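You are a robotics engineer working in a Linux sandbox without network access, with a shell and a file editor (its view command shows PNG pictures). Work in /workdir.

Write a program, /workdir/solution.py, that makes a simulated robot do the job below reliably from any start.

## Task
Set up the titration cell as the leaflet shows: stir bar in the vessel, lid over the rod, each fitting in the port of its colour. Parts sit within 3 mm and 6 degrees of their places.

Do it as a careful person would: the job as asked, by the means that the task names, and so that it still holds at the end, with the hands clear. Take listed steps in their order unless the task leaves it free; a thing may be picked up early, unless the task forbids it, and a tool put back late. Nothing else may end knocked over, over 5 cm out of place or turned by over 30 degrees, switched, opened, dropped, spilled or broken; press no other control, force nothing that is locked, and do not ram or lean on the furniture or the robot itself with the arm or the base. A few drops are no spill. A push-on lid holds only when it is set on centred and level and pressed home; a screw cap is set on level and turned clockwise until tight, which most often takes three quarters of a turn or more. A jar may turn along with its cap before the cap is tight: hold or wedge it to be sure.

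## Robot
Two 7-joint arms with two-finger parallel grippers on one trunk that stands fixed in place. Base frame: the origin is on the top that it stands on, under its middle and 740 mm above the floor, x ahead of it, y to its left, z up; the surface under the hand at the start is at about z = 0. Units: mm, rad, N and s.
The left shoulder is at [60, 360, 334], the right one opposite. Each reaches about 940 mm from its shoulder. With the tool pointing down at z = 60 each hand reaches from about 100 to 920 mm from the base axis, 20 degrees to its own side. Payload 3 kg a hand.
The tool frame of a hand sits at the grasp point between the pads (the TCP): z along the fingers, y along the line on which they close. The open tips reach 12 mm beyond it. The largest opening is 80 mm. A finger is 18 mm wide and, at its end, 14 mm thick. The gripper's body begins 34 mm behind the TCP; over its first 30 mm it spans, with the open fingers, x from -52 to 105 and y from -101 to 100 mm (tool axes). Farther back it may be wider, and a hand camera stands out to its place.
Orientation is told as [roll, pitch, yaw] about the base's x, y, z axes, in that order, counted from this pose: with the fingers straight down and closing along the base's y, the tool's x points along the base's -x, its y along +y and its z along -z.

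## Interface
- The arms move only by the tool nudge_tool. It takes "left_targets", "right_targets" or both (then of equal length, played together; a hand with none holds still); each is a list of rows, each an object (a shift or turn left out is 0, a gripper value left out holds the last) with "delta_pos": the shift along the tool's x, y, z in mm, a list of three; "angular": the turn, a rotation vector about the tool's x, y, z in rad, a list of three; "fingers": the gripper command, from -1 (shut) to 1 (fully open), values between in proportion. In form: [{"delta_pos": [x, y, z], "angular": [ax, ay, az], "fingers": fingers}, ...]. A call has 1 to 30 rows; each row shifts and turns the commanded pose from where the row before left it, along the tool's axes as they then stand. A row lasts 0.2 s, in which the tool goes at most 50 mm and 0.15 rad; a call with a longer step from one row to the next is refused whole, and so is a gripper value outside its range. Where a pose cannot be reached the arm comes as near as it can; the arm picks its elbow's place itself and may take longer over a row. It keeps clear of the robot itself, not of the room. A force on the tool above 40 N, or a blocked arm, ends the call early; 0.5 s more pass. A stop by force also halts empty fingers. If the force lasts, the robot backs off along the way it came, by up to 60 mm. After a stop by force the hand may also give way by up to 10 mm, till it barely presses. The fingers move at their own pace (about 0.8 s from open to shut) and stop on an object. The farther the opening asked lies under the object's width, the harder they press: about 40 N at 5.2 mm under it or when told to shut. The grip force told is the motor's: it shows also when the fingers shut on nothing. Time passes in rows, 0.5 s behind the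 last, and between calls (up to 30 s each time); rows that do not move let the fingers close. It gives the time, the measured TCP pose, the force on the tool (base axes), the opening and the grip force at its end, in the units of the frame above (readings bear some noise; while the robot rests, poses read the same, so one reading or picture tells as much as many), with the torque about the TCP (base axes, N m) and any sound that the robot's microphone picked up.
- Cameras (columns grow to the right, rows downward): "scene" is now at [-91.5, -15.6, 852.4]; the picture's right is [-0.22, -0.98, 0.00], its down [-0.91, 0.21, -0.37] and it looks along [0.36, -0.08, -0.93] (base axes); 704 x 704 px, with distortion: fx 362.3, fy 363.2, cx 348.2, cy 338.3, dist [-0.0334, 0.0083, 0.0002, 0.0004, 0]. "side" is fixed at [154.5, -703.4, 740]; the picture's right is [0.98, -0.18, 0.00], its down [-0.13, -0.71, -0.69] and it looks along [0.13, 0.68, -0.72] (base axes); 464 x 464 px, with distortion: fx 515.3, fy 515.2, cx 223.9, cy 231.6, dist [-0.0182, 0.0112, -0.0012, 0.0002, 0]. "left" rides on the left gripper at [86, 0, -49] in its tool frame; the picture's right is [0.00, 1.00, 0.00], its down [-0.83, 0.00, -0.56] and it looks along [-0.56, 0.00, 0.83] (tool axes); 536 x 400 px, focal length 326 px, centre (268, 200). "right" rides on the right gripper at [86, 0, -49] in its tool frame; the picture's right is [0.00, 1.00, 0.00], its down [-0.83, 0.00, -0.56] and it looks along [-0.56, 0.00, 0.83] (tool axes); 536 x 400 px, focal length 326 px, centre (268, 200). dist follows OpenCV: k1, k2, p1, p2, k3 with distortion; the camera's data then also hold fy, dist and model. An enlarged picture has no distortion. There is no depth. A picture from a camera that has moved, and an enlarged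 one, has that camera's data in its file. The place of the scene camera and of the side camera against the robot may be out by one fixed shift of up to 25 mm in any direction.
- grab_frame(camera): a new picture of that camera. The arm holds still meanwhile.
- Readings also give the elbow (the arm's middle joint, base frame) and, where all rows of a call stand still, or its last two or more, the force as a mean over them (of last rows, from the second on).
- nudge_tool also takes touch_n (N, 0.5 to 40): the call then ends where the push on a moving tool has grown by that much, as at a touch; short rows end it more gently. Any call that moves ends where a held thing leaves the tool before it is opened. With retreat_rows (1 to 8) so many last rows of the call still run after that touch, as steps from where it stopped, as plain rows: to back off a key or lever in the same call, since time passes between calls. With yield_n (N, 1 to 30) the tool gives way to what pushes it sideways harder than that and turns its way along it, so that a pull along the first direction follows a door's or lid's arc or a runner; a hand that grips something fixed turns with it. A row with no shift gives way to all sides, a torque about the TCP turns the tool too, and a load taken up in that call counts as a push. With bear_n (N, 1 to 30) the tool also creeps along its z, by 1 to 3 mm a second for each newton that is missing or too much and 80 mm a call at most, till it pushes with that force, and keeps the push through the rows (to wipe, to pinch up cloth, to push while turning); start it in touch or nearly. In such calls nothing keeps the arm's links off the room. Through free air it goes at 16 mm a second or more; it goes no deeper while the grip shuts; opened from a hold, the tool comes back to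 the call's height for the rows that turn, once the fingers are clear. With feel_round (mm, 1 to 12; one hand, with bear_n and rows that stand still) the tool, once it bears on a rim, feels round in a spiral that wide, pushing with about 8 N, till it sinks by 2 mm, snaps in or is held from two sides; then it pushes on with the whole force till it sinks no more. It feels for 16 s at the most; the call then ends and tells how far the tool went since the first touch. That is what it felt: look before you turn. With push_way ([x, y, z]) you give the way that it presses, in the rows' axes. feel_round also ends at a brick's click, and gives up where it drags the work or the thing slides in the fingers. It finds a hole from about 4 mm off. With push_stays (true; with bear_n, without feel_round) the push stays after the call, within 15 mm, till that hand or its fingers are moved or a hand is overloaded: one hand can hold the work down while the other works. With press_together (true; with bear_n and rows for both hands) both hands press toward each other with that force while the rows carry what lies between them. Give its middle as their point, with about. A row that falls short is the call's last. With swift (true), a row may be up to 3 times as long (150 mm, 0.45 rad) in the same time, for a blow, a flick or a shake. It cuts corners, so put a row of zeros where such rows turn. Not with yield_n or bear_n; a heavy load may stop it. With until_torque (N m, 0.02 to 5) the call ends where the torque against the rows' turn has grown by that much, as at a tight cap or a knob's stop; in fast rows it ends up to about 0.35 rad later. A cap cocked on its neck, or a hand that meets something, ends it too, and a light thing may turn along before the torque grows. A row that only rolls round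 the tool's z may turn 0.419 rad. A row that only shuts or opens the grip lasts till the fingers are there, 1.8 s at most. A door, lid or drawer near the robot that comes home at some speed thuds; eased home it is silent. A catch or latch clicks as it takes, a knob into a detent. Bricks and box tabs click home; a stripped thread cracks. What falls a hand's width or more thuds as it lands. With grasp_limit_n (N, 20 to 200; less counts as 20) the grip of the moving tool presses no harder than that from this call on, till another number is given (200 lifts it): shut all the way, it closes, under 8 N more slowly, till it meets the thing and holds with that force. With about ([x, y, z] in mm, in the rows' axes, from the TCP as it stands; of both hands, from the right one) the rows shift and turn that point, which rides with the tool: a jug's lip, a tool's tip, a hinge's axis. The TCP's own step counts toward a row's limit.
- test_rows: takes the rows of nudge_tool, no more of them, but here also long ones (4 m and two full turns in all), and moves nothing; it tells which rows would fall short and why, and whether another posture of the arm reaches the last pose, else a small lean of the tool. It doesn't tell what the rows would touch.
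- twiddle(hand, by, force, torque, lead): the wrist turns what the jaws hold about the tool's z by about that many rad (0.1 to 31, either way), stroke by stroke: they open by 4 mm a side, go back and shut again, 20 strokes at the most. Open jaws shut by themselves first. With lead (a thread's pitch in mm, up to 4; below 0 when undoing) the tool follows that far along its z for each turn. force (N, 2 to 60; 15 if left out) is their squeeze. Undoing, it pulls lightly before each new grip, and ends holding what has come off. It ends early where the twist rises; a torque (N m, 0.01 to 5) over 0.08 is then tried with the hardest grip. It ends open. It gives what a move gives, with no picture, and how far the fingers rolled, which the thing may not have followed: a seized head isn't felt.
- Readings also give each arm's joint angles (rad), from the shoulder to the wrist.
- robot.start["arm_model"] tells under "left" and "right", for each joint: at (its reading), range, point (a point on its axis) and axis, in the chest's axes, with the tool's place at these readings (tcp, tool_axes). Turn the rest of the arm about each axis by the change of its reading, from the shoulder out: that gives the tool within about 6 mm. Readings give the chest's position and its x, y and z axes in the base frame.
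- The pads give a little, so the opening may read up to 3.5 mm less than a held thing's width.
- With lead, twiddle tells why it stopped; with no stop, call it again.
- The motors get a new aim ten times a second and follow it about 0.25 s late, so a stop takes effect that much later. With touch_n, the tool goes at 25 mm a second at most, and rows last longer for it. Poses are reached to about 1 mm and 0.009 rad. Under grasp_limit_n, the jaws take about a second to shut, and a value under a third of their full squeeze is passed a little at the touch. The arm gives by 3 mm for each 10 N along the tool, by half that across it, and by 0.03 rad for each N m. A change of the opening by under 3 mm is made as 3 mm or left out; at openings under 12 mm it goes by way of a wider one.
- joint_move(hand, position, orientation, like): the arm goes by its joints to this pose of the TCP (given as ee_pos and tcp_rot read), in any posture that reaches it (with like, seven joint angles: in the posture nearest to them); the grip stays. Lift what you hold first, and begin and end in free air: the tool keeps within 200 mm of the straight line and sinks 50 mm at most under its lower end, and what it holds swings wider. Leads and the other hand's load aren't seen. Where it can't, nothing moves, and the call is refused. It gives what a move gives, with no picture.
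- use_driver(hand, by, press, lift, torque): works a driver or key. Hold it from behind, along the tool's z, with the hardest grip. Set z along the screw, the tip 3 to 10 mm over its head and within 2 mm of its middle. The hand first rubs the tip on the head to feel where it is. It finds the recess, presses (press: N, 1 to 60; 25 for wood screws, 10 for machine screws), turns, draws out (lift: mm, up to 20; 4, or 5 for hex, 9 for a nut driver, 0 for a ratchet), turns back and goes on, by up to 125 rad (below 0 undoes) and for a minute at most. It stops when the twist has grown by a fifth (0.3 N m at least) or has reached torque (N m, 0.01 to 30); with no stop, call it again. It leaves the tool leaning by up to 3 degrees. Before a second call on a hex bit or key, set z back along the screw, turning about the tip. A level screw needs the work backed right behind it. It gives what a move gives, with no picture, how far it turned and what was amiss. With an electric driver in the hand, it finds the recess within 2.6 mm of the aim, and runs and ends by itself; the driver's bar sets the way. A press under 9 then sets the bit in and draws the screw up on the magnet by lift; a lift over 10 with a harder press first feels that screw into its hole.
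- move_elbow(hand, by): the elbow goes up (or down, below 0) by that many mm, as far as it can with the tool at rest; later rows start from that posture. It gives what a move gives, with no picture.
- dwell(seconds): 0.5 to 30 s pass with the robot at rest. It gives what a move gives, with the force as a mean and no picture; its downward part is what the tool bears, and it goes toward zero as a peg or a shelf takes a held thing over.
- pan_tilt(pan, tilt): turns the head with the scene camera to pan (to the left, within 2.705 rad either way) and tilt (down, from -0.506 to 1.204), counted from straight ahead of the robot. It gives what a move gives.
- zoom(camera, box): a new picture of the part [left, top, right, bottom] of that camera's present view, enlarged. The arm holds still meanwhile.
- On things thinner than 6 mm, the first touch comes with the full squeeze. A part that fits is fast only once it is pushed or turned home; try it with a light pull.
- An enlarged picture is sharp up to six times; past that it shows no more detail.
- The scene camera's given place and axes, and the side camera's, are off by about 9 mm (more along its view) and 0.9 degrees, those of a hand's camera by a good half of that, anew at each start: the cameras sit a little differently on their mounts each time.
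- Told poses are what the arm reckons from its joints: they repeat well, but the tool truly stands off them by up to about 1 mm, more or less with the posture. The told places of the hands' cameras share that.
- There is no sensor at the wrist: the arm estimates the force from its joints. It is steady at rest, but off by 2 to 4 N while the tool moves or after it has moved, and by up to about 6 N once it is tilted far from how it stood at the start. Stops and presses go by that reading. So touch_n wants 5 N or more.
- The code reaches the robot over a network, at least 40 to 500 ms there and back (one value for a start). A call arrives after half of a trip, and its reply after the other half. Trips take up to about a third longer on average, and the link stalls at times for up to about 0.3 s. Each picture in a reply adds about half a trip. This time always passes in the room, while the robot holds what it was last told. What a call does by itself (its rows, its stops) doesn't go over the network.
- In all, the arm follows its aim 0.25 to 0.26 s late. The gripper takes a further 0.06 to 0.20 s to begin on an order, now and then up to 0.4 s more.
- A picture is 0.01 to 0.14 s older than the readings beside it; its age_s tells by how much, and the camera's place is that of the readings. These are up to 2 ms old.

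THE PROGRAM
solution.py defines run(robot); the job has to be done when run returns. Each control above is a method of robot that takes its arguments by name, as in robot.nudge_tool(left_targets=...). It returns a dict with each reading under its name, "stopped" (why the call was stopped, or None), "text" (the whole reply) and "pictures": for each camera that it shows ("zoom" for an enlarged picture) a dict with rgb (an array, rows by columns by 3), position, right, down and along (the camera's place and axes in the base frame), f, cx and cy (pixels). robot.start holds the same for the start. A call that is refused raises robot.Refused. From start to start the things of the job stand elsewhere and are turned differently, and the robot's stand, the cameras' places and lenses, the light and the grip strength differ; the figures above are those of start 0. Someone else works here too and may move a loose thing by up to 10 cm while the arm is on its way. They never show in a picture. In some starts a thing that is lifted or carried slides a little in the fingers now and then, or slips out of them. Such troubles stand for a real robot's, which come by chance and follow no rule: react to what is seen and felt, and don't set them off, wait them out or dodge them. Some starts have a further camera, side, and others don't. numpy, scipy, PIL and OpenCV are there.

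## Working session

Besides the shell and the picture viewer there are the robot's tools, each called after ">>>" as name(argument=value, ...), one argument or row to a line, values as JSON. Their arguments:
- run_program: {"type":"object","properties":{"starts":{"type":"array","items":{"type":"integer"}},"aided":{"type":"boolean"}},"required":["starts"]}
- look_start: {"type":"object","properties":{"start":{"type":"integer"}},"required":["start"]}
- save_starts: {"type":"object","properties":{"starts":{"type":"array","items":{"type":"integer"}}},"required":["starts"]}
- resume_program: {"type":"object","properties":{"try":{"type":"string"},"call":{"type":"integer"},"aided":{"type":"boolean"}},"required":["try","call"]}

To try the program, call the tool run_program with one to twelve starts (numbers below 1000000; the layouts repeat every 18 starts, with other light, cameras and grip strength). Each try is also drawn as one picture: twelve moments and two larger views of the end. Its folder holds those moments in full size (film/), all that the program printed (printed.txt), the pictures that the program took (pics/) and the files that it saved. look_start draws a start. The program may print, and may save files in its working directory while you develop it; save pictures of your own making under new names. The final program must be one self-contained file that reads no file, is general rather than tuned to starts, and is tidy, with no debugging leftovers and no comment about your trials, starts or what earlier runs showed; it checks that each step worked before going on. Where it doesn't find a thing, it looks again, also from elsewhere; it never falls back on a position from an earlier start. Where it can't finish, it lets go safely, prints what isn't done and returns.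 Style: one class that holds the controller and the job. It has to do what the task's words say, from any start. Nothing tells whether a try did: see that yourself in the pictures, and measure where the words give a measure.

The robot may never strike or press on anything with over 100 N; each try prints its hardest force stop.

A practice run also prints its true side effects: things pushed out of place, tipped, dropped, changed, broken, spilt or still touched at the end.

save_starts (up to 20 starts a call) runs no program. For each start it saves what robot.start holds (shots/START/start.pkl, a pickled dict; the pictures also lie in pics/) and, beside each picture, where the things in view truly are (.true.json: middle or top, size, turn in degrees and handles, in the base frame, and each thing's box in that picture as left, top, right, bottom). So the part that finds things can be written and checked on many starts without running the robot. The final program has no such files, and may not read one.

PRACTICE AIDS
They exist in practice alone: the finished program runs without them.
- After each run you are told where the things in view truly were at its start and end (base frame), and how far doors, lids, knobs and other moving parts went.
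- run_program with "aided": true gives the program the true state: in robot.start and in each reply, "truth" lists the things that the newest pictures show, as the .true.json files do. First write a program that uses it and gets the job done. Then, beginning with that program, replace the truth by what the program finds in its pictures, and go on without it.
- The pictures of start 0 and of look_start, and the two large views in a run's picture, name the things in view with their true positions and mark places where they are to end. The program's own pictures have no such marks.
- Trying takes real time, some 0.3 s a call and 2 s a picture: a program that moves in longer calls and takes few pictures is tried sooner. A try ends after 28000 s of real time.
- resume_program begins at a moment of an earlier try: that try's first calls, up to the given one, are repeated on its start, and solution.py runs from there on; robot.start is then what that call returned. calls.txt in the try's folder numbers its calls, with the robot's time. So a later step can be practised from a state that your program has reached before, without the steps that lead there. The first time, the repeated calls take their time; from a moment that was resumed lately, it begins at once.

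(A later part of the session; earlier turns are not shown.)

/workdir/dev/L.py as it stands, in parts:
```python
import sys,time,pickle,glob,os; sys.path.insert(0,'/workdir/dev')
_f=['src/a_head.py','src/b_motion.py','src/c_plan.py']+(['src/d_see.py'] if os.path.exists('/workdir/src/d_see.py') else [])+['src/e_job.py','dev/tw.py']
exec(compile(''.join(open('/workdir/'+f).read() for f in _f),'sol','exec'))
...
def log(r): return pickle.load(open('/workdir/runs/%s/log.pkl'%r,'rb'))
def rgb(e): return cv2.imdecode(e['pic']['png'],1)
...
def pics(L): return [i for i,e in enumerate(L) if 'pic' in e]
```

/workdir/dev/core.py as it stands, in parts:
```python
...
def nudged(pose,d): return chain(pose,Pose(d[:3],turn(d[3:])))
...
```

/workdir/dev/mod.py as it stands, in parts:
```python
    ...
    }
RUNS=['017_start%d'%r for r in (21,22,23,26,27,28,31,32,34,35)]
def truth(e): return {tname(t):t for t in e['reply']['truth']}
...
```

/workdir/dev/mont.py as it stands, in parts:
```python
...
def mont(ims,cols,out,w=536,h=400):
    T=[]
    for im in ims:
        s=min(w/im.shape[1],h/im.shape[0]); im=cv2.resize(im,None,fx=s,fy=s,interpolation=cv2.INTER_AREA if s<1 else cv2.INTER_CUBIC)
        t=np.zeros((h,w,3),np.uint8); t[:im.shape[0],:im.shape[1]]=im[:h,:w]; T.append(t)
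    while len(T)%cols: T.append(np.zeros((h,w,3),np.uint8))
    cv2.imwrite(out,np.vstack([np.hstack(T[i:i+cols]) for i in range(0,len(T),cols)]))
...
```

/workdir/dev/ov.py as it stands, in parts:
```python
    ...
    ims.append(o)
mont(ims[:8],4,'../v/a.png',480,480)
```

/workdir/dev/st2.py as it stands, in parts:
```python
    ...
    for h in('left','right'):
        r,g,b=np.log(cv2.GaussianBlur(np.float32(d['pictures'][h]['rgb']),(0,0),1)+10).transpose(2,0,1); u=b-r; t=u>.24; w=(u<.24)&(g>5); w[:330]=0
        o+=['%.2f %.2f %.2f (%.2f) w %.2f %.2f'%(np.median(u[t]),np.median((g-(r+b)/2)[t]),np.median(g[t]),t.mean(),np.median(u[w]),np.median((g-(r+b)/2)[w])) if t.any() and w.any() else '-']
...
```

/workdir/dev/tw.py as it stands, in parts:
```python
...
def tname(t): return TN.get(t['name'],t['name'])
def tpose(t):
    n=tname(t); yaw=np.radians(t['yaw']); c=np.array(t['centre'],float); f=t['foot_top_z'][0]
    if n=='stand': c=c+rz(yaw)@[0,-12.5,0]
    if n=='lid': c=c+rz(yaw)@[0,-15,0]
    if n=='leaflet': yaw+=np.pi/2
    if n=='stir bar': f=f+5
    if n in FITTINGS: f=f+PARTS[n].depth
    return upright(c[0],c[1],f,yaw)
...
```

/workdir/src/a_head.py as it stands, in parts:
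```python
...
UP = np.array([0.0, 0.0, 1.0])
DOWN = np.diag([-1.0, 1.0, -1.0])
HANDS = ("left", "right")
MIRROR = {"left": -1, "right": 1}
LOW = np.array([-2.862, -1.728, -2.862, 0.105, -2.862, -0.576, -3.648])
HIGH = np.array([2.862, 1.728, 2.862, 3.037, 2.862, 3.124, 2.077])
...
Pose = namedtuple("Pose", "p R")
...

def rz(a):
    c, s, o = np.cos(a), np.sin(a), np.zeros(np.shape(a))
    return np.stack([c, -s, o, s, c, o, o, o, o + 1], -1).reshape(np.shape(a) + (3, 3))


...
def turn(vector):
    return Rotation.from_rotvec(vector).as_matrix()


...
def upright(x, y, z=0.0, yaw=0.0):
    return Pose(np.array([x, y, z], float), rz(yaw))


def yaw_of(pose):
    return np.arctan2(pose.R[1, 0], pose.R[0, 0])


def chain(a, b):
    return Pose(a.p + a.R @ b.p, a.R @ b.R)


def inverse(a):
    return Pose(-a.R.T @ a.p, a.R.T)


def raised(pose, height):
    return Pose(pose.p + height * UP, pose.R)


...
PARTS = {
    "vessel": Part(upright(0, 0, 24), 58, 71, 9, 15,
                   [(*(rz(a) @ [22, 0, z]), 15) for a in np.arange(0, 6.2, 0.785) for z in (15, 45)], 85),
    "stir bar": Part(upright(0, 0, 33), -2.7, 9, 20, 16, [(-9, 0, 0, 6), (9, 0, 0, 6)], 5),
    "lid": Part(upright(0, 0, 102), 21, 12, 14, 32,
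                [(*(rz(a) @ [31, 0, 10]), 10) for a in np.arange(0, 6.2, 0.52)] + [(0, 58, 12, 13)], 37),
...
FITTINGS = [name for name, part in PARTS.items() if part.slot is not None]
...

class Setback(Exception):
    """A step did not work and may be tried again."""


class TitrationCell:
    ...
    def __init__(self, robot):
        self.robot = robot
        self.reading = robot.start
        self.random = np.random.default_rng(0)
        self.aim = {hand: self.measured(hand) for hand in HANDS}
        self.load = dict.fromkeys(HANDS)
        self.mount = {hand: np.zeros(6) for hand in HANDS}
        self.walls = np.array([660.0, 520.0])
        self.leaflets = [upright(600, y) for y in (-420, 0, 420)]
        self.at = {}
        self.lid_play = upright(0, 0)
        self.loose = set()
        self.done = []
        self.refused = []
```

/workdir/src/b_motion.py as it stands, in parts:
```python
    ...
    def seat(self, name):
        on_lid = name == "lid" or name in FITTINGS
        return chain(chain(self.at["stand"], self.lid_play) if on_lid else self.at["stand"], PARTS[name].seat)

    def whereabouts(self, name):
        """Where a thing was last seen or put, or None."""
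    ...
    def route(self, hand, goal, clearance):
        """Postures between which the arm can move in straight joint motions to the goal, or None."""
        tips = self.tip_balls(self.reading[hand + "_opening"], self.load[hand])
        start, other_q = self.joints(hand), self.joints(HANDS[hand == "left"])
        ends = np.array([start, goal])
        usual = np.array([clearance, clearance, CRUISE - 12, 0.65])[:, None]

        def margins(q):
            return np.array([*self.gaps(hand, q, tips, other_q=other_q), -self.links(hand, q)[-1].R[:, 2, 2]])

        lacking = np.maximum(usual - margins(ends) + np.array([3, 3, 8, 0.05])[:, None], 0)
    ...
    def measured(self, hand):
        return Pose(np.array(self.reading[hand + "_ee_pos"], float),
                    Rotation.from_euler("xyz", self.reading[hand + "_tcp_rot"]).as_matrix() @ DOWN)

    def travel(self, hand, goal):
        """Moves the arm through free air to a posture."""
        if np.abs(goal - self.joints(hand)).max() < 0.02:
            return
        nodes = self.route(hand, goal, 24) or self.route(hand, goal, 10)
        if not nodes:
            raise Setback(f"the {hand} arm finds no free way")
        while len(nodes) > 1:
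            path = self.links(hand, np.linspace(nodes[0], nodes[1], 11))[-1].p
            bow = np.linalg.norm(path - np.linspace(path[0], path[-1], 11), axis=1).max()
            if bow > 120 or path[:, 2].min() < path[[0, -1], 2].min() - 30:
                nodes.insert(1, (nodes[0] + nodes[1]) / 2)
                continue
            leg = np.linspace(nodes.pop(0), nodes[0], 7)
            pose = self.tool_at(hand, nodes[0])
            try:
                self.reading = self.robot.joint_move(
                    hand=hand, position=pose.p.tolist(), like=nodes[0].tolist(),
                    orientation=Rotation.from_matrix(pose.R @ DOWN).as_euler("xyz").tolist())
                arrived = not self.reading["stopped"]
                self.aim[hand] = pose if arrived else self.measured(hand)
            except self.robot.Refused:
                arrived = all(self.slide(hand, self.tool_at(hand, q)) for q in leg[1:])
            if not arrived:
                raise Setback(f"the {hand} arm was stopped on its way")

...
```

```bash
cd /workdir && python3 - <<'E'
s=open('src/a_head.py').read()
s=s.replace('''HANDS = ("left", "right")
''','''HANDS = ("left", "right")
THINGS = ("stand", "holder", "vessel", "stir bar", "lid")
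''')
s=s.replace('''

def rz(a):''','''# A convex piece of a thing between two rings of points. `bore` is the share of its width that is hollow.
Slice = namedtuple("Slice", "colour rings bore")
View = namedtuple("View", "hand rgb lens f centre tool opening")
Match = namedtuple("Match", "support pose")


def rz(a):''',1)
s=s.replace('''def raised(pose, height):''','''def nudged(pose, change):
    return chain(pose, Pose(change[:3], turn(change[3:])))


def raised(pose, height):''')
s=s.replace('''

class Setback(Exception):''','''
# A colour's tone: blue against red, green against both and brightness, in logarithms, counted from the table's.
TONE = np.array([[-1, -0.575, 0.167], [0, 1.15, 0.167], [1, -0.575, 0.167]])
COLOURS = {"table": (0, 0, 0), "white": (-0.35, 0.02, 0.22), "grey": (-0.25, -0.02, 0.02), "dark": (-0.3, 0, -0.35),
           "red": (-1.15, -0.42, -0.1), "green": (-0.17, 0.55, -0.07), "blue": (0.5, -0.02, -0.05),
           "yellow": (-1.3, 0.4, 0.05), "purple": (-0.2, -0.48, -0.07), "unknown": (0, 0, 0)}
TONES = np.array(list(COLOURS.values()))
UNKNOWN = len(COLOURS) - 1
PORTS = {"purple": "sleeve", "red": "stopper", "yellow": "temperature probe", "blue": "dosing tip",
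         "green": "drying tube"}
ROUND = rz((np.arange(40) + 0.5) * np.pi / 20)[:, :, 0]


def drum(colour, low, high, radius, at=(0, 0), half=(0, 0), bore=0.0, step=5):
    """Slices of an upright cylinder, or with `half` of a box with rounded corners."""
    rings = [[*at, z] + np.sign(ROUND) * [*half, 0] + radius * ROUND
             for z in np.linspace(low, high, int((high - low) / step) + 2)]
    return [Slice(list(COLOURS).index(colour), np.array(pair), bore) for pair in zip(rings, rings[1:])]


def patch(colour, z, radius, **shape):
    return drum(colour, z, z + 0.1, radius, **shape)


def reshaped(slices, change):
    return [piece._replace(rings=change(piece.rings)) for piece in slices]


def tent(rings):
    return np.dstack([rings[..., 0] * (1 - rings[..., 2] / 265), rings[..., 1:]])


def port_rings(width):
    return [piece for colour, name in PORTS.items() for piece in patch(
        colour, 19.1, width + 3.05 * (name == "sleeve"), at=PARTS[name].seat.p[:2])]


PLUG = drum("white", -18.7, -13, 4.3) + drum("white", -13, -3, 5.5)
# How things look.
MODELS = {
    "leaflet": reshaped(drum("white", 0, 264, 0, half=(96.5, 210), step=30), tent),
    "stand": (drum("white", 4.5, 21.7, 5, (0, 12.5), (55, 62.5), step=30)
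              + drum("grey", 24.6, 37.5, 42.05, bore=0.875, step=30) + drum("unknown", 24, 139, 5.5, (0, 57.5))),
    "holder": (drum("grey", 0, 7.7, 0, half=(124.5, 39.8), step=30) + drum("grey", 83, 98, 0, half=(125, 17.3), step=30)
               + [piece for x in (-120, 120) for piece in drum("grey", 7, 83, 0, (x, 0), (5, 17.3), step=90)]
               + [piece for name in FITTINGS for piece in patch(
                   "dark", 98, 9.8 if name == "sleeve" else 7.2, at=(PARTS[name].slot, 0))]),
    "vessel": drum("white", 72.5, 85, 35.9, bore=1.0, step=30) + patch("dark", 85, 36, bore=0.93),
    "stir bar": drum("white", -3, 3, 5.2, half=(9.6, 0), step=30),
    "lid": (reshaped(drum("white", 1.5, 19.1, 41, step=30),
                     lambda rings: rings + (ROUND[:, 1:2] > 0.48) * ([0, 58, 0] - 28 * ROUND))
            + port_rings(10.05) + drum("white", 19.1, 37, 6)
            + [piece._replace(colour=UNKNOWN) for piece in port_rings(6.7)]),
    "sleeve": drum("white", -11.4, -3, 8.4) + drum("white", 0, 10.5, 11) + patch("dark", 10.5, 6.2),
    "stopper": PLUG + drum("red", 0, 3.5, 7.5) + drum("red", 3.5, 21.6, 4.2) + drum("red", 21.6, 36.5, 7),
    "temperature probe": (PLUG + drum("unknown", -79, -19, 1.5) + drum("yellow", 0, 40.3, 7.3)
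                          + drum("unknown", 40.3, 50, 4.5)),
    "dosing tip": PLUG + drum("white", -79, -19, 2) + drum("blue", 0, 34.3, 7) + drum("white", 34.3, 45.5, 2.5),
    "drying tube": PLUG + drum("green", 0, 8.3, 7.8) + drum("white", 8.3, 46.2, 7.8) + drum("green", 46.2, 54.5, 8),
    "electrode": drum("white", -81, -3, 6) + drum("purple", 0, 37, 7.8) + drum("unknown", 37, 48.5, 5.3),
}
# Loops of points whose colours give a thing away from almost any side.
PROBES = {
    "leaflet": (reshaped(patch("white", 15, 0, at=(-96, 0), half=(0, 195)), tent)
                + patch("table", 0, 0, at=(-112, 0), half=(0, 195))
                + [piece for y in (-1, 1) for colour, off in (("white", 198), ("table", 225))
                   for piece in reshaped(patch(colour, 40, 0, at=(-96, y * off), half=(20, 0)), tent)]),
    "stand": (patch("white", 24, 0, at=(0, 12.5), half=(54, 61)) + patch("white", 24, 27) + patch("grey", 32, 39.5)
              + patch("table", 14, 0, at=(0, 12.5), half=(70, 78))),
    "holder": (patch("grey", 98, 0, half=(121, 13)) + patch("grey", 8, 0, half=(119, 34))
               + patch("table", 4, 0, half=(133, 48))),
    "vessel": patch("white", 79, 36) + patch("table", 79, 43) + patch("table", 79, 29),
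    "stir bar": patch("white", 0, 1.5, half=(10, 0)) + patch("table", 0, 11, half=(10, 0)),
    "lid": port_rings(8.4) + patch("white", 19, 38) + patch("white", 19, 0, at=(0, 46), half=(13, 0)),
    "sleeve": patch("white", 9, 8.5) + patch("dark", 10, 2),
    "stopper": patch("red", 30, 3) + patch("red", 10, 2),
    "temperature probe": patch("yellow", 30, 4) + patch("yellow", 10, 4),
    "dosing tip": patch("blue", 26, 4) + patch("blue", 8, 4),
    "drying tube": patch("green", 51, 4) + patch("green", 4, 4),
    "electrode": patch("purple", 28, 4) + patch("purple", 8, 4),
}


class Setback(Exception):''',1)
s=s.replace('''        self.lid_play = upright(0, 0)
''','''        self.overviews = []
''')
open('src/a_head.py','w').write(s)
s=open('src/b_motion.py').read()
s=s.replace('''        on_lid = name == "lid" or name in FITTINGS
        return chain(chain(self.at["stand"], self.lid_play) if on_lid else self.at["stand"], PARTS[name].seat)
''','''        return chain(self.at["stand"], PARTS[name].seat)
''')
open('src/b_motion.py','w').write(s)
E
cat > src/d_see.py <<'E'

    # ---------------------------------------------------------------- seeing

    def look(self, hand):
        picture = self.robot.grab_frame(camera=hand)["pictures"][hand]
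        axes = np.array([picture["right"], picture["down"], picture["along"]]).T
        lens = Pose(np.array(picture["position"], float), Rotation.from_matrix(axes).as_matrix())
        return View(hand, np.float32(picture["rgb"]) + 10, lens, picture["f"],
                    np.array([picture["cx"], picture["cy"]]) - 0.5, self.measured(hand),
                    self.reading[hand + "_opening"])

    def eye(self, view):
        return nudged(view.lens, self.mount[view.hand])

    def pixels(self, view, points):
        eye = self.eye(view)
        local = (points - eye.p) @ eye.R
        return local[..., :2] / np.maximum(local[..., 2:], 5) * view.f + view.centre

    def shows(self, view, point):
        column, row = self.pixels(view, point) - view.centre
        return abs(column) < 230 and -170 < row < 90

    def members(self, name):
        """The things by whose looks this one is found, with their poses in its frame."""
        if name == "holder":
            return {name: upright(0, 0), **{other: upright(PARTS[other].slot, 0, 98) for other in FITTINGS
                                            if self.in_holder(other)}}
        if name == "stand" and "lid" in self.done:
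            return {other: PARTS[other].seat for other in self.done[2:]}
        return {name: upright(0, 0)}

    def in_holder(self, name):
        return (name in FITTINGS and name not in self.done and name not in self.loose
                and not any(load and load.name == name for load in self.load.values()))

    def surroundings(self, view, skip):
        """Models and poses of what may hide a thing or lie behind it."""
        fingers = [piece for side in (-1, 1) for piece in
                   drum("unknown", -14, 13, 0, (0, side * (view.opening / 2 + 8)), (10, 8))
                   + drum("unknown", -50, -14, 5, (0, side * (view.opening / 2 + 20)), (10, 16))]
        things = [(fingers, view.tool)]
        if "leaflet" not in skip:
            things += [([piece._replace(colour=UNKNOWN) for piece in MODELS["leaflet"]], pose) for pose in self.leaflets]
        poses = {name: self.whereabouts(name) for name in MODELS}
        load = self.load[view.hand]
        if load:
            poses[load.name] = chain(view.tool, load.pose)
        return things + [(MODELS[name], pose) for name, pose in poses.items() if pose and name not in skip]

    def render(self, view, things):
        """Paints the slices from the bottom up, at twice the picture's size. Returns the picture of their numbers
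        and for each number: the thing, the colour and the rings."""
        pieces = [(-1, 0, np.zeros((2, len(ROUND), 3)), 0)]
        for owner, (model, pose) in enumerate(things):
            pieces += [(owner, piece.colour, pose.p + piece.rings @ pose.R.T, piece.bore) for piece in model]
        owners, colours, rings, bores = map(np.array, zip(*pieces))
        order = np.r_[0, 1 + np.argsort(rings[1:, ..., 2].mean(2).max(1).round(2), kind="stable")]
        image = np.zeros(2 * np.array(view.rgb.shape[:2]), np.uint16)
        for number, flat in enumerate(np.float32(32 * self.pixels(view, rings[order[1:]]) + 8), 1):
            shapes = [cv2.convexHull(flat.reshape(-1, 2))]
            if bores[order[number]]:
                hole = flat + np.float32(1 - bores[order[number]]) * (flat.mean(1, keepdims=True) - flat)
                area, through = cv2.intersectConvexConvex(*map(cv2.convexHull, hole))
                shapes += [through] if area > 0 else []
            cv2.fillPoly(image, [np.int32(np.round(shape)) for shape in shapes], number, shift=4)
        return image, owners[order], colours[order], rings[order]

    def outline(self, view, subject, others):
        """Points on the subject's visible colour borders: pixel, outward normal, depth, colour inside and outside."""
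        image, owners, colours, rings = self.render(view, subject + others)
        shown = np.uint8(np.where((owners < len(subject)) & (colours != UNKNOWN), colours, 0))
        painted, found = shown[image], [np.zeros((0, 6))]
        for colour in np.unique(shown[shown > 0]):
            for contour in cv2.findContours(np.uint8(painted == colour), cv2.RETR_LIST, cv2.CHAIN_APPROX_NONE)[0]:
                line = contour[:, 0].astype(float)
                at, way = (gaussian_filter1d(line, 2, 0, order, mode="wrap")[::5] for order in (0, 1))
                found.append(np.c_[at, way[:, ::-1] * [-1, 1] / (np.hypot(*way.T)[:, None] + 1e-9), line[::5]])
        found = np.concatenate(found)
        found = found[((found[:, :2] > 8) & (found[:, :2] < np.array(image.shape[::-1]) - 9)).all(1)]
        inner, outer = (image[tuple(np.int32(np.round(points.T[::-1])))]
                        for points in (found[:, 4:], found[:, :2] + 2.5 * found[:, 2:4]))
        keep = (inner > outer) & (colours[inner] != colours[outer]) & (colours[outer] != UNKNOWN)
        at, normal, inner, outer = found[keep, :2] / 2 - 0.25, found[keep, 2:4], inner[keep], outer[keep]
        eye = self.eye(view)
        depths = (rings - eye.p) @ eye.R[:, 2]
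        slope = np.c_[(at - view.centre) / view.f, np.ones(len(at))] @ eye.R[2]
        depth = np.clip((rings[..., 2].mean((1, 2))[inner] - eye.p[2]) / np.minimum(slope, -1e-3),
                        depths.min((1, 2))[inner], depths.max((1, 2))[inner])
        return at, normal, np.maximum(depth, 5), colours[inner], colours[outer]

    @staticmethod
    def edges(view, at, normal, contrast, reach):
        """How far along each normal the picture has an edge of that contrast; not a number where it has none."""
        steps = np.arange(-reach - 3, reach + 3.1, 0.5)
        grid = np.float32(at[:, None] + steps[:, None] * normal[:, None])
        profile = cv2.remap(view.rgb, grid, None, cv2.INTER_LINEAR, borderMode=cv2.BORDER_REPLICATE)
        contrast = contrast / (contrast ** 2).sum(1, keepdims=True)
        slope = gaussian_filter1d((profile / profile.mean(1, keepdims=True) @ TONE * contrast[:, None]).sum(-1), 2, 1, 1)
        peaks = np.where((slope >= np.roll(slope, 1, 1)) & (slope > np.roll(slope, -1, 1)), slope, 0)
        best = np.argmax((peaks * np.exp(-0.5 * (steps / reach) ** 2))[:, 5:-5], 1) + 5
        before, top, after = (slope[np.arange(len(best)), best + k] for k in (-1, 0, 1))
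        offset = steps[best] + 0.25 * (before - after) / np.minimum(before - 2 * top + after, -1e-6)
        return np.where(peaks[np.arange(len(best)), best] > 0.035, offset, np.nan)

    def fit(self, views, members, pose, slack, reaches=(8, 5, 3, 3), pivot=None, mount_slack=(0,) * 6):
        """Moves the model until its outline lies on the edges in the views. The slacks tell how far the pose may
        stray, along and about the pivot's axes, and how far the camera may on its mount. Tells the share of the
        outline that is then seen, all colours counting alike."""
        hand, pivot = views[0].hand, pivot or upright(*pose.p)
        held, mount = chain(inverse(pivot), pose), self.mount[hand]
        spread, change = np.r_[slack, mount_slack], np.zeros(12)
        others = [self.surroundings(view, members) for view in views]
        for reach in reaches:
            frame = nudged(pivot, change[:6])
            subject = [(MODELS[name], chain(chain(frame, held), place)) for name, place in members.items()]
            rows = [np.zeros((0, 14))]
            for view, things in zip(views, others):
                at, normal, depth, inner, outer = self.outline(view, subject, things)
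                if len(at):
                    eye, ray = self.eye(view), (at - view.centre) / view.f
                    points = eye.p + np.c_[ray * depth[:, None], depth] @ eye.R.T
                    pull = np.c_[normal, -(normal * ray).sum(1)] @ eye.R.T * (view.f / depth[:, None])
                    rows.append(np.c_[pull @ pivot.R, np.cross(points - frame.p, pull) @ pivot.R,
                                      -pull @ eye.R, -np.cross(points - eye.p, pull) @ eye.R,
                                      self.edges(view, at, normal, TONES[outer] - TONES[inner], reach), inner])
            rows = np.concatenate(rows)
            seen = np.isfinite(rows[:, 12])
            J, offsets, step = rows[seen, :12], rows[seen, 12], np.zeros(12)
            for scale in reach * np.array([2, 1, 0.5, 0.3, 0.25, 0.25]):
                weights = 0.3 / (1 + ((offsets - J @ step) / scale) ** 2)
                A = (J * spread).T * weights
                step = spread * np.linalg.solve(A @ (J * spread) + np.eye(12), A @ (offsets + J @ change)) - change
            change = change + step
            self.mount[hand] = mount + change[6:]
        hits = np.abs(rows[:, 12] - rows[:, :12] @ step) < 1.2
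        counts = np.bincount(rows[:, 13].astype(int), minlength=UNKNOWN)
        shares = np.bincount(rows[:, 13].astype(int), hits, UNKNOWN) / np.maximum(counts, 1)
        weights = np.minimum(counts, 30)
        return Match(shares @ weights / max(weights.sum(), 18), chain(nudged(pivot, change[:6]), held))

    @staticmethod
    def likeness(view):
        """For each colour, a picture of how well the pixels match it."""
        tones = np.log(cv2.GaussianBlur(view.rgb, (0, 0), 0.7)) @ np.float32(TONE)
        coarse = cv2.blur(tones, (9, 9))[::4, ::4].reshape(-1, 3)
        tones -= np.median(coarse[np.abs(coarse[:, 0] - np.percentile(coarse[:, 0], 92)) < 0.1], 0)
        plain = np.linalg.norm(TONES[:, None, :2] - TONES[:3, :2], axis=2).min(1)
        return [np.clip(1 - np.linalg.norm((tones - tone) * [1, 1, 0.5], axis=2) / max(width, 0.3), 0, 1)
                for tone, width in zip(TONES[:UNKNOWN], plain)]

    def from_above(self, view, image, z, corner, cell, size, outside=0.0):
        """The image as it falls on a grid of `size` cells on the level z: rows run along x, columns along y."""
        eye = self.eye(view)
        camera = np.array([[view.f, 0, view.centre[0]], [0, view.f, view.centre[1]], [0, 0, 1]])
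        grid = np.array([[0, cell, 0], [cell, 0, 0], [*corner, z] - eye.p]).T
        return cv2.warpPerspective(np.float32(image), camera @ eye.R.T @ grid, size[::-1],
                                   flags=cv2.INTER_LINEAR | cv2.WARP_INVERSE_MAP, borderValue=outside)

    def candidates(self, name, view, rest):
        """The most likely places of a thing that lies like `rest`, anywhere on the table in the view."""
        cell, yaws = {"leaflet": (6, 180), "vessel": (2, 1), "stir bar": (2, 24)}.get(name, (3, 72))
        members = self.members(name)
        image, _, colours, _ = self.render(view, self.surroundings(view, members))
        hidden = colours[image[::2, ::2]] == UNKNOWN
        likeness = [np.where(hidden, 0.2, image) for image in self.likeness(view)]
        loops = []
        for member, place in members.items():
            for piece in PROBES[member]:
                ring = piece.rings[0][np.r_[:len(ROUND), 0]]
                run = np.r_[0, np.cumsum(np.linalg.norm(np.diff(ring, axis=0), axis=1))]
                ring = np.array([np.interp(np.linspace(0, run[-1], 17)[1:], run, axis) for axis in ring.T]).T
                loops.append((piece.colour, rest.p[2] * UP + (place.p + ring @ place.R.T) @ rest.R.T))
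        border = int(max(np.hypot(*ring.T[:2]).max() for _, ring in loops) / cell) + 2
        corner = np.array([-20, -820.0])
        size = tuple(np.int32((self.walls + 150 * (name == "leaflet") - corner) / cell))
        maps = [self.from_above(view, likeness[colour], ring[:, 2].mean(), corner - border * cell, cell,
                                (size[0] + 2 * border, size[1] + 2 * border), 0.2) for colour, ring in loops]
        best, best_yaw = np.zeros(size, np.float32), np.zeros(size)
        for yaw in np.arange(yaws) * 2 * np.pi / yaws:
            score = np.zeros(size, np.float32)
            for grid, (_, ring) in zip(maps, loops):
                for i, j in np.int32(np.round(ring @ rz(yaw)[:2].T / cell)) + border:
                    score += grid[i:i + size[0], j:j + size[1]]
            best_yaw[score > best] = yaw
            best = np.maximum(best, score)
        found = []
        for _ in range(4):
            i, j = np.unravel_index(np.argmax(best), size)
            place = upright(*(corner + cell * np.array([i, j])), rest.p[2], best_yaw[i, j])
            found.append(Match(best[i, j] / 16 / len(loops), Pose(place.p, place.R @ rest.R)))
            cv2.circle(best, (int(j), int(i)), border // 2, 0, -1)
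        return found
E
cat > dev/S.py <<'E'
from L import *
RUNS=['017_start%d'%r for r in (21,22,23,26,27,28,31,32,34,35)]
MT=pickle.load(open('/workdir/dev/mounts.pkl','rb'))
def truth(e): return {tname(t):t for t in e['reply']['truth']}
class Pic:
    def __init__(s,e): s.e=e
    def grab_frame(s,camera): return {'pictures':{camera:dict(s.e['pic'],rgb=rgb(s.e))}}
def cv(e,r=None):
    """cell and view at a logged picture"""
    c=cell(e); c.robot=Pic(e)
    if r: c.mount={h:MT[r,h].copy() for h in HANDS}
    return c,c.look(e['args']['camera'])
def err(p,t,sym=1):
    q=tpose(t); a=(yaw_of(p)-yaw_of(q)+np.pi/sym)%(2*np.pi/sym)-np.pi/sym
    return np.r_[p.p-q.p,np.degrees(a)]
SYM={'vessel':1000,'stir bar':2,'leaflet':2}
def draw(c,v,members,pose,size=480,full=False,txt=''):
    sub=[(MODELS[n],chain(pose,p)) for n,p in members.items()]
    at,n,d,ci,co=c.outline(v,sub,c.surroundings(v,members))
    s=c.edges(v,at,n,TONES[co]-TONES[ci],3) if len(at) else []
    lo,hi=(at.min(0)-15,at.max(0)+15) if len(at) and not full else (np.zeros(2),np.array([536,400])); k=size/max(hi-lo)
    o=cv2.warpAffine(np.uint8(v.rgb[...,::-1]-10),np.array([[k,0,-k*lo[0]],[0,k,-k*lo[1]]]),(size,size),flags=cv2.INTER_CUBIC)
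    for p,a in zip(at,s): cv2.circle(o,tuple(np.int32(np.round((p-lo)*k))),1,(0,255,0) if abs(a)<1.2 else (0,0,255),-1)
    cv2.putText(o,txt,(3,14),0,.45,(0,255,255),1); return o
E
cat > dev/s1.py <<'E'
from S import *
cv2.setNumThreads(1)
out=[]
for r in RUNS[int(sys.argv[1])::2]:
    L=log(r); E=[(i,L[i]) for i in pics(L) if 'sweep' in L[i]['stack'] and 'survey' in L[i]['stack']]
    for i,e in E:
        c,v=cv(e); T=truth(e)
        for n in THINGS:
            t0=time.time(); C=c.candidates(n,v,upright(0,0,5*(n=='stir bar'))); t1=time.time()
            for k,m in enumerate(C[:2]):
                f=c.fit([v],c.members(n),m.pose,(10,10,3,.01,.01,.2))
                er=err(f.pose,T[n],SYM.get(n,1)) if n in T else np.full(4,999.)
                out.append((r,i,n,k,m.support,f.support,er,t1-t0))
pickle.dump(out,open('s1_%s.pkl'%sys.argv[1],'wb'))
E
cat > dev/s1r.py <<'E'
from S import *
O=pickle.load(open('s1_0.pkl','rb'))+pickle.load(open('s1_1.pkl','rb'))
for n in THINGS:
    o=[x for x in O if x[2]==n]; good=lambda x:np.hypot(*x[6][:2])<25 and abs(x[6][3])<12
    print(n,'time %.2f'%np.mean([x[7] for x in o]))
    print('  true best per run',[ '%.2f/%.2f'%max([(x[5],x[4]) for x in o if x[0]==r and good(x)],default=(0,0)) for r in RUNS])
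    print('  true all',np.percentile([x[5] for x in o if good(x)],[5,25,50,75]),np.percentile([x[4] for x in o if good(x)],[5,25,50,75]))
    print('  false',[('%.2f/%.2f'%(x[5],x[4]),x[0][-2:],x[1],int(np.hypot(*x[6][:2])),int(x[6][3])) for x in sorted([x for x in o if not good(x)],key=lambda x:-x[5])[:6]])
E
cd dev; export OMP_NUM_THREADS=1 OPENBLAS_NUM_THREADS=1; time (python3 s1.py 0 & python3 s1.py 1; wait); python3 s1r.py
```

```text
stand time 0.26
  true best per run ['1.00/0.71', '1.00/0.86', '1.00/0.88', '1.00/0.86', '1.00/0.83', '1.00/0.86', '1.00/0.86', '1.00/0.65', '1.00/0.83', '1.00/0.86']
  true all [0.92 0.98 0.99 1.  ] [0.6  0.71 0.82 0.85]
  false [('0.55/0.63', '22', 8, 19, -179), ('0.55/0.67', '26', 18, 6, 81), ('0.54/0.62', '34', 19, 24, 179), ('0.42/0.54', '21', 23, 12, 176), ('0.33/0.52', '31', 29, 233, -6), ('0.27/0.59', '23', 13, 286, 34)]
holder time 0.70
  true best per run ['0.98/0.62', '0.96/0.57', '1.00/0.44', '0.95/0.63', '0.96/0.45', '0.97/0.44', '0.98/0.70', '0.97/0.65', '1.00/0.31', '0.97/0.62']
  true all [0.79 0.91 0.94 0.96] [0.35 0.44 0.55 0.62]
  false [('0.99/0.31', '27', 20, 1412, 999), ('0.97/0.39', '26', 11, 1412, 999), ('0.97/0.32', '35', 5, 1412, 999), ('0.95/0.49', '34', 10, 1412, 999), ('0.90/0.52', '21', 13, 1412, 999), ('0.71/0.37', '27', 10, 1412, 999)]
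vessel time 0.11
  true best per run ['0.71/0.59', '0.89/0.75', '0.61/0.62', '0.83/0.71', '0.91/0.71', '0.00/0.00', '0.88/0.66', '0.00/0.00', '0.90/0.66', '0.00/0.00']
  true all [0.59 0.67 0.85 0.89] [0.6  0.65 0.68 0.71]
  false [('0.14/0.63', '26', 6, 69, 0), ('0.11/0.64', '26', 6, 67, 0), ('0.10/0.63', '31', 7, 63, 0), ('0.09/0.64', '26', 22, 72, 0), ('0.09/0.61', '23', 13, 75, 0), ('0.08/0.63', '23', 7, 113, 0)]
stir bar time 0.17
  true best per run ['1.00/0.87', '1.00/0.85', '1.00/0.85', '1.00/0.82', '1.00/0.79', '1.00/0.81', '1.00/0.86', '1.00/0.82', '1.00/0.81', '1.00/0.91']
  true all [0.94 1.   1.   1.  ] [0.67 0.78 0.82 0.85]
  false [('0.83/0.75', '27', 20, 167, 5), ('0.80/0.69', '26', 6, 374, -11), ('0.78/0.73', '34', 17, 224, 33), ('0.75/0.72', '27', 10, 1060, 36), ('0.72/0.70', '27', 15, 1028, 18), ('0.72/0.70', '34', 17, 226, 32)]
lid time 0.37
  true best per run ['1.00/0.37', '1.00/0.55', '0.99/0.46', '1.00/0.52', '1.00/0.45', '0.95/0.48', '0.98/0.52', '0.99/0.53', '1.00/0.57', '1.00/0.67']
  true all [0.87 0.92 0.96 0.99] [0.34 0.43 0.51 0.54]
  false [('0.85/0.31', '31', 29, 756, -4), ('0.81/0.32', '23', 15, 396, 145), ('0.78/0.31', '23', 22, 560, -7), ('0.75/0.31', '21', 13, 414, -147), ('0.73/0.32', '26', 22, 635, 166), ('0.71/0.30', '34', 21, 754, 41)]
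real	1m17.767s
user	2m24.192s
sys	0m8.132s
```

```bash
cd /workdir/dev; cat > s2.py <<'E'
from S import *
ims=[]
for r in ('28','32','35'):
    r='017_start'+r; L=log(r); E=[(i,L[i]) for i in pics(L) if 'sweep' in L[i]['stack'] and 'survey' in L[i]['stack']]
    t=[truth(L[i])['vessel'] for i in pics(L) if 'vessel' in truth(L[i])][0]; n=0
    for i,e in E:
        c,v=cv(e); u=c.pixels(v,tpose(t).p+[0,0,60])
        if 0<u[0]<536 and 0<u[1]<400 and n<3:
            n+=1; C=c.candidates('vessel',v,upright(0,0)); f=c.fit([v],c.members('vessel'),tpose(t),(10,10,3,.01,.01,.2))
            im=np.uint8(v.rgb[...,::-1]-10).copy(); cv2.circle(im,tuple(np.int32(u)),45,(0,255,255),1)
            for m in C: cv2.circle(im,tuple(np.int32(c.pixels(v,m.pose.p+[0,0,79]))),4,(0,0,255),1)
            cv2.putText(im,'%s %d fit %.2f '%(r,i,f.support)+' '.join('%.2f'%m.support for m in C),(3,14),0,.5,(0,255,255),1); ims.append(im)
O=pickle.load(open('s1_0.pkl','rb'))+pickle.load(open('s1_1.pkl','rb'))
for x in sorted([x for x in O if x[2]=='stir bar' and np.hypot(*x[6][:2])>25],key=lambda x:-x[5])[:4]:
    c,v=cv(log(x[0])[x[1]]); m=c.candidates('stir bar',v,upright(0,0,5))[x[3]]; f=c.fit([v],c.members('stir bar'),m.pose,(10,10,3,.01,.01,.2)); ims.append(draw(c,v,c.members('stir bar'),f.pose,400))
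mont(ims,4,'../v/a.png',480,360)
E
python3 s2.py
```

```text
(no output)
```

View /workdir/v/a.png

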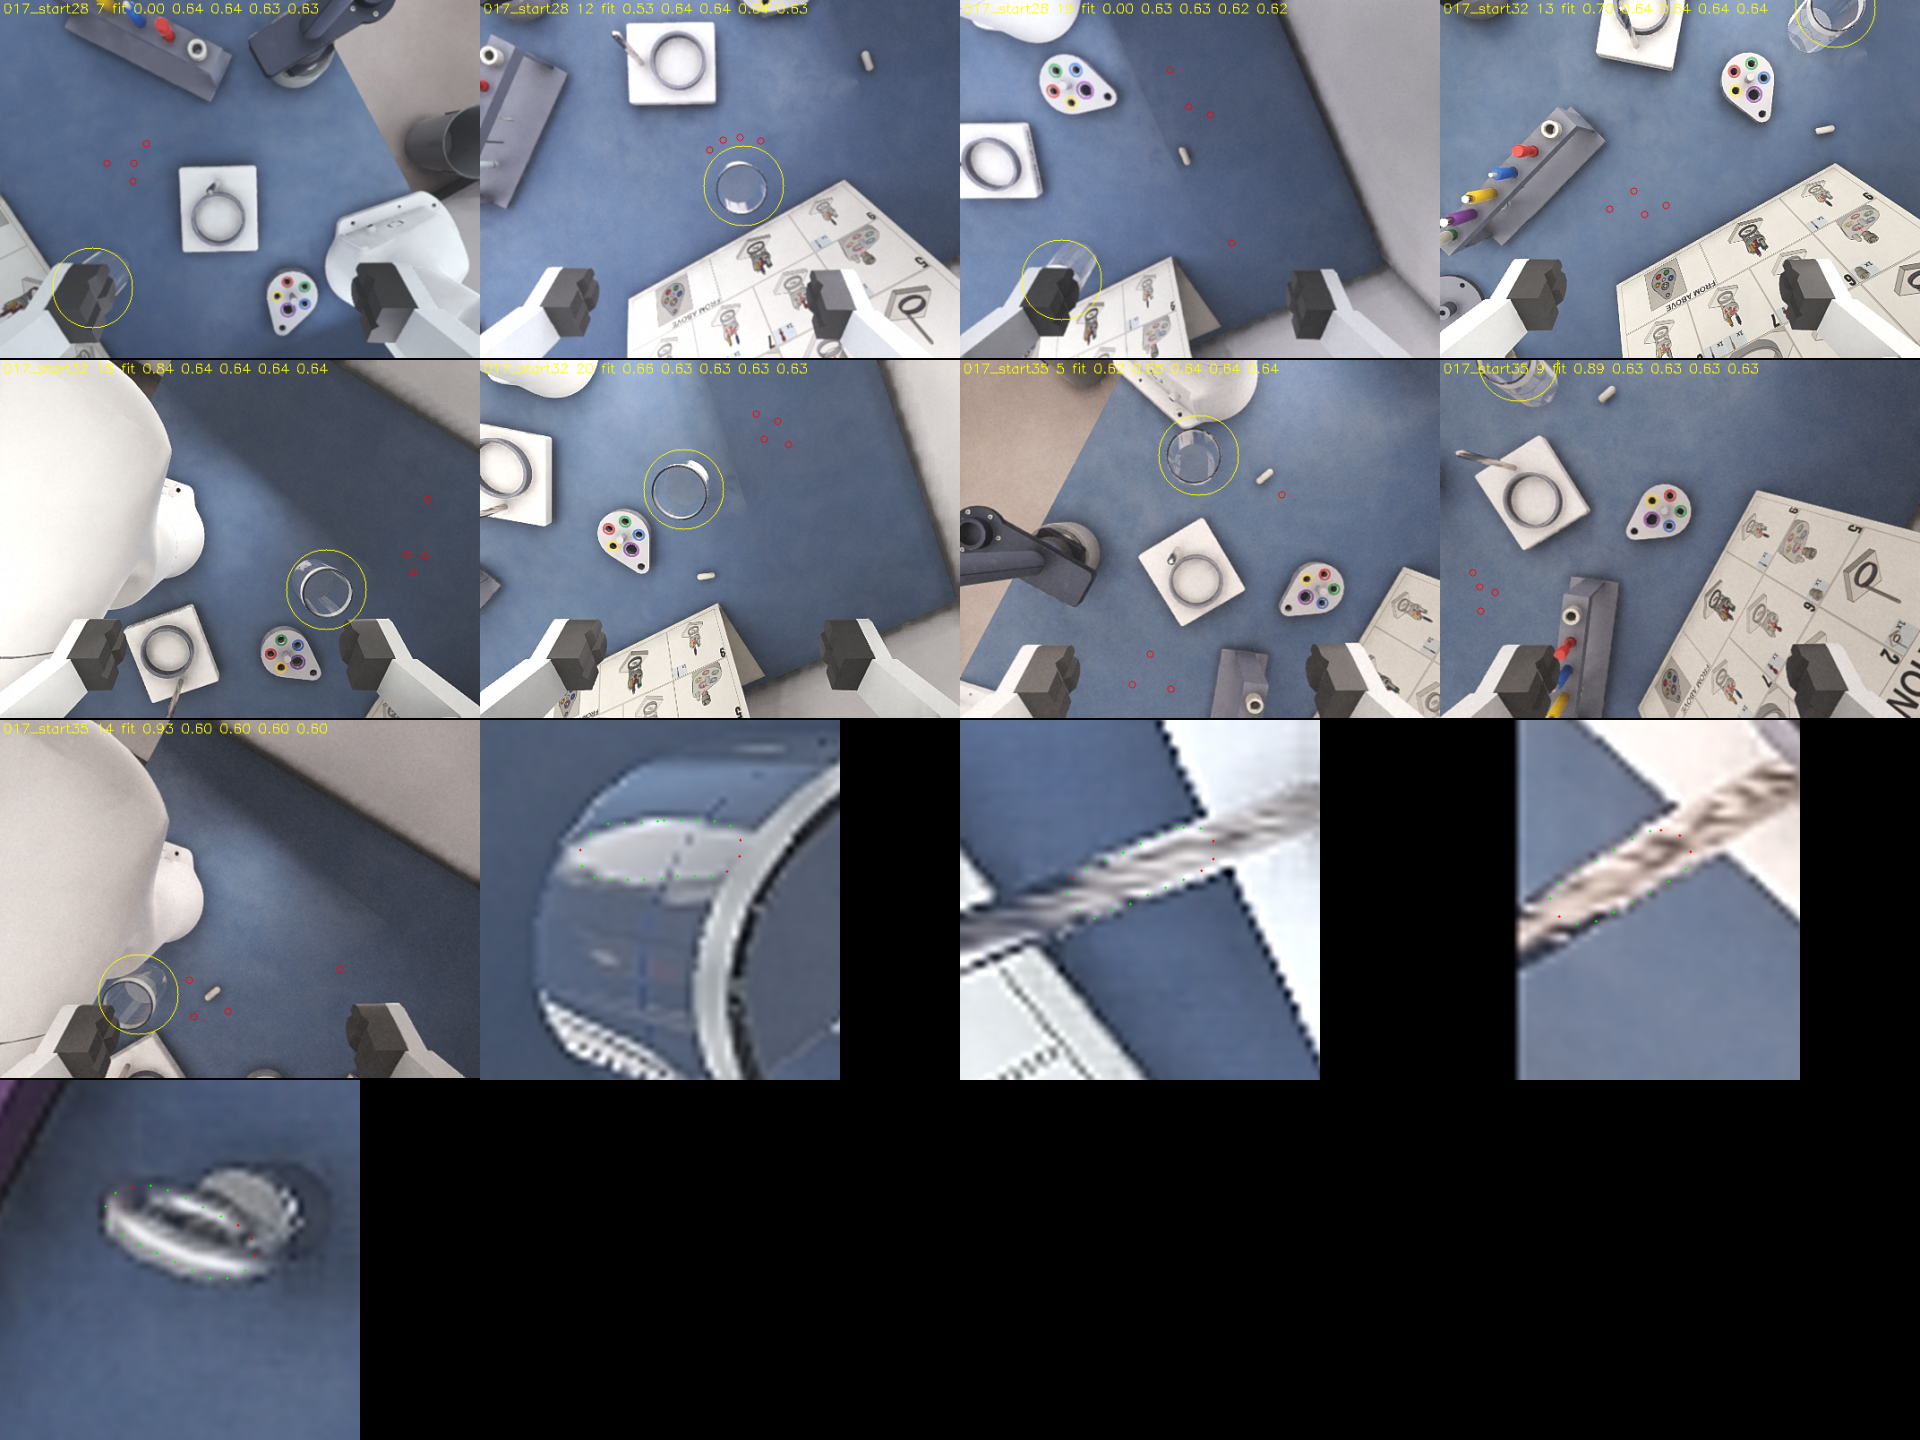

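```bash
cd /workdir && python3 - <<'E'
s=open('src/d_see.py').read()
s=s.replace('''            score = np.zeros(size, np.float32)
            for grid, (_, ring) in zip(maps, loops):
                for i, j in np.int32(np.round(ring @ rz(yaw)[:2].T / cell)) + border:
                    score += grid[i:i + size[0], j:j + size[1]]
''','''            score = np.ones(size, np.float32)
            for grid, (_, ring) in zip(maps, loops):
                cells = np.int32(np.round(ring @ rz(yaw)[:2].T / cell)) + border
                score *= 0.03 + sum(grid[i:i + size[0], j:j + size[1]] for i, j in cells) / len(cells)
''').replace("Match(best[i, j] / 16 / len(loops),","Match(best[i, j] ** (1 / len(loops)),")
open('src/d_see.py','w').write(s)
s=open('dev/s1.py').read()
s=s.replace("    for i,e in E:\n        c,v=cv(e); T=truth(e)","    T={}\n    for i in pics(L)[:22][::-1]: T.update(truth(L[i]))\n    for i,e in E:\n        c,v=cv(e)").replace("C[:2]","C[:4]")
open('dev/s1.py','w').write(s)
E
cd dev; echo "    print('  rank of true',np.bincount([x[3] for x in o if good(x) and x[5]>.6]))" >> s1r.py;  export OMP_NUM_THREADS=1 OPENBLAS_NUM_THREADS=1; time (python3 s1.py 0 & python3 s1.py 1; wait); python3 s1r.py
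```

```text
stand time 0.30
  true best per run ['1.00/0.73', '1.00/0.89', '1.00/0.90', '1.00/0.89', '1.00/0.86', '1.00/0.89', '1.00/0.88', '1.00/0.68', '1.00/0.85', '1.00/0.89']
  true all [0.92 0.98 0.99 1.  ] [0.61 0.72 0.85 0.87]
  false [('0.56/0.56', '35', 11, 7, -81), ('0.55/0.69', '26', 18, 6, 81), ('0.54/0.64', '34', 19, 24, 179), ('0.52/0.51', '32', 22, 21, 89), ('0.42/0.56', '21', 23, 12, 176), ('0.33/0.51', '31', 29, 233, -6)]
  rank of true [43  0  0  1]
holder time 0.83
  true best per run ['0.98/0.61', '0.96/0.54', '1.00/0.41', '0.97/0.37', '0.96/0.42', '0.97/0.42', '1.00/0.31', '0.97/0.64', '1.00/0.31', '0.97/0.64']
  true all [0.64 0.91 0.94 0.96] [0.31 0.39 0.48 0.61]
  false [('0.61/0.30', '34', 21, 107, 63), ('0.60/0.30', '31', 29, 140, 95), ('0.58/0.30', '23', 13, 67, -33), ('0.57/0.30', '35', 5, 67, 43), ('0.57/0.31', '35', 9, 71, -39), ('0.54/0.29', '27', 10, 63, -38)]
  rank of true [50]
vessel time 0.11
  true best per run ['0.71/0.61', '0.89/0.78', '0.84/0.57', '0.99/0.52', '0.91/0.74', '0.83/0.55', '0.88/0.68', '0.81/0.60', '0.90/0.65', '0.64/0.55']
  true all [0.21 0.66 0.81 0.84] [0.53 0.56 0.6  0.66]
  false [('0.18/0.52', '31', 10, 71, 0), ('0.18/0.55', '31', 7, 75, 0), ('0.17/0.55', '21', 23, 69, 0), ('0.14/0.54', '32', 18, 60, 0), ('0.14/0.55', '31', 13, 152, 0), ('0.14/0.51', '31', 20, 519, 0)]
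  rank of true [18  2  0  1]
stir bar time 0.19
  true best per run ['1.00/0.90', '1.00/0.88', '1.00/0.88', '1.00/0.85', '1.00/0.82', '1.00/0.84', '1.00/0.89', '1.00/0.85', '1.00/0.84', '1.00/0.94']
  true all [0.94 1.   1.   1.  ] [0.68 0.77 0.84 0.88]
  false [('0.91/0.64', '27', 18, 167, -13), ('0.90/0.72', '26', 6, 373, -11), ('0.83/0.72', '21', 23, 263, 8), ('0.83/0.78', '27', 20, 167, 5), ('0.79/0.73', '32', 20, 181, -44), ('0.78/0.76', '34', 17, 224, 33)]
  rank of true [30  4  4  1]
lid time 0.43
  true best per run ['1.00/0.32', '1.00/0.53', '0.99/0.38', '1.00/0.51', '1.00/0.47', '1.00/0.30', '0.98/0.50', '0.99/0.48', '1.00/0.58', '1.00/0.67']
  true all [0.88 0.92 0.97 1.  ] [0.31 0.37 0.48 0.53]
  false [('0.81/0.30', '23', 15, 396, 145), ('0.78/0.30', '23', 22, 560, -7), ('0.75/0.29', '35', 16, 227, 116), ('0.73/0.29', '34', 21, 755, 42), ('0.73/0.30', '32', 24, 681, 42), ('0.72/0.29', '34', 21, 754, 41)]
  rank of true [43]
real	1m38.311s
user	3m4.436s
sys	0m7.685s
```

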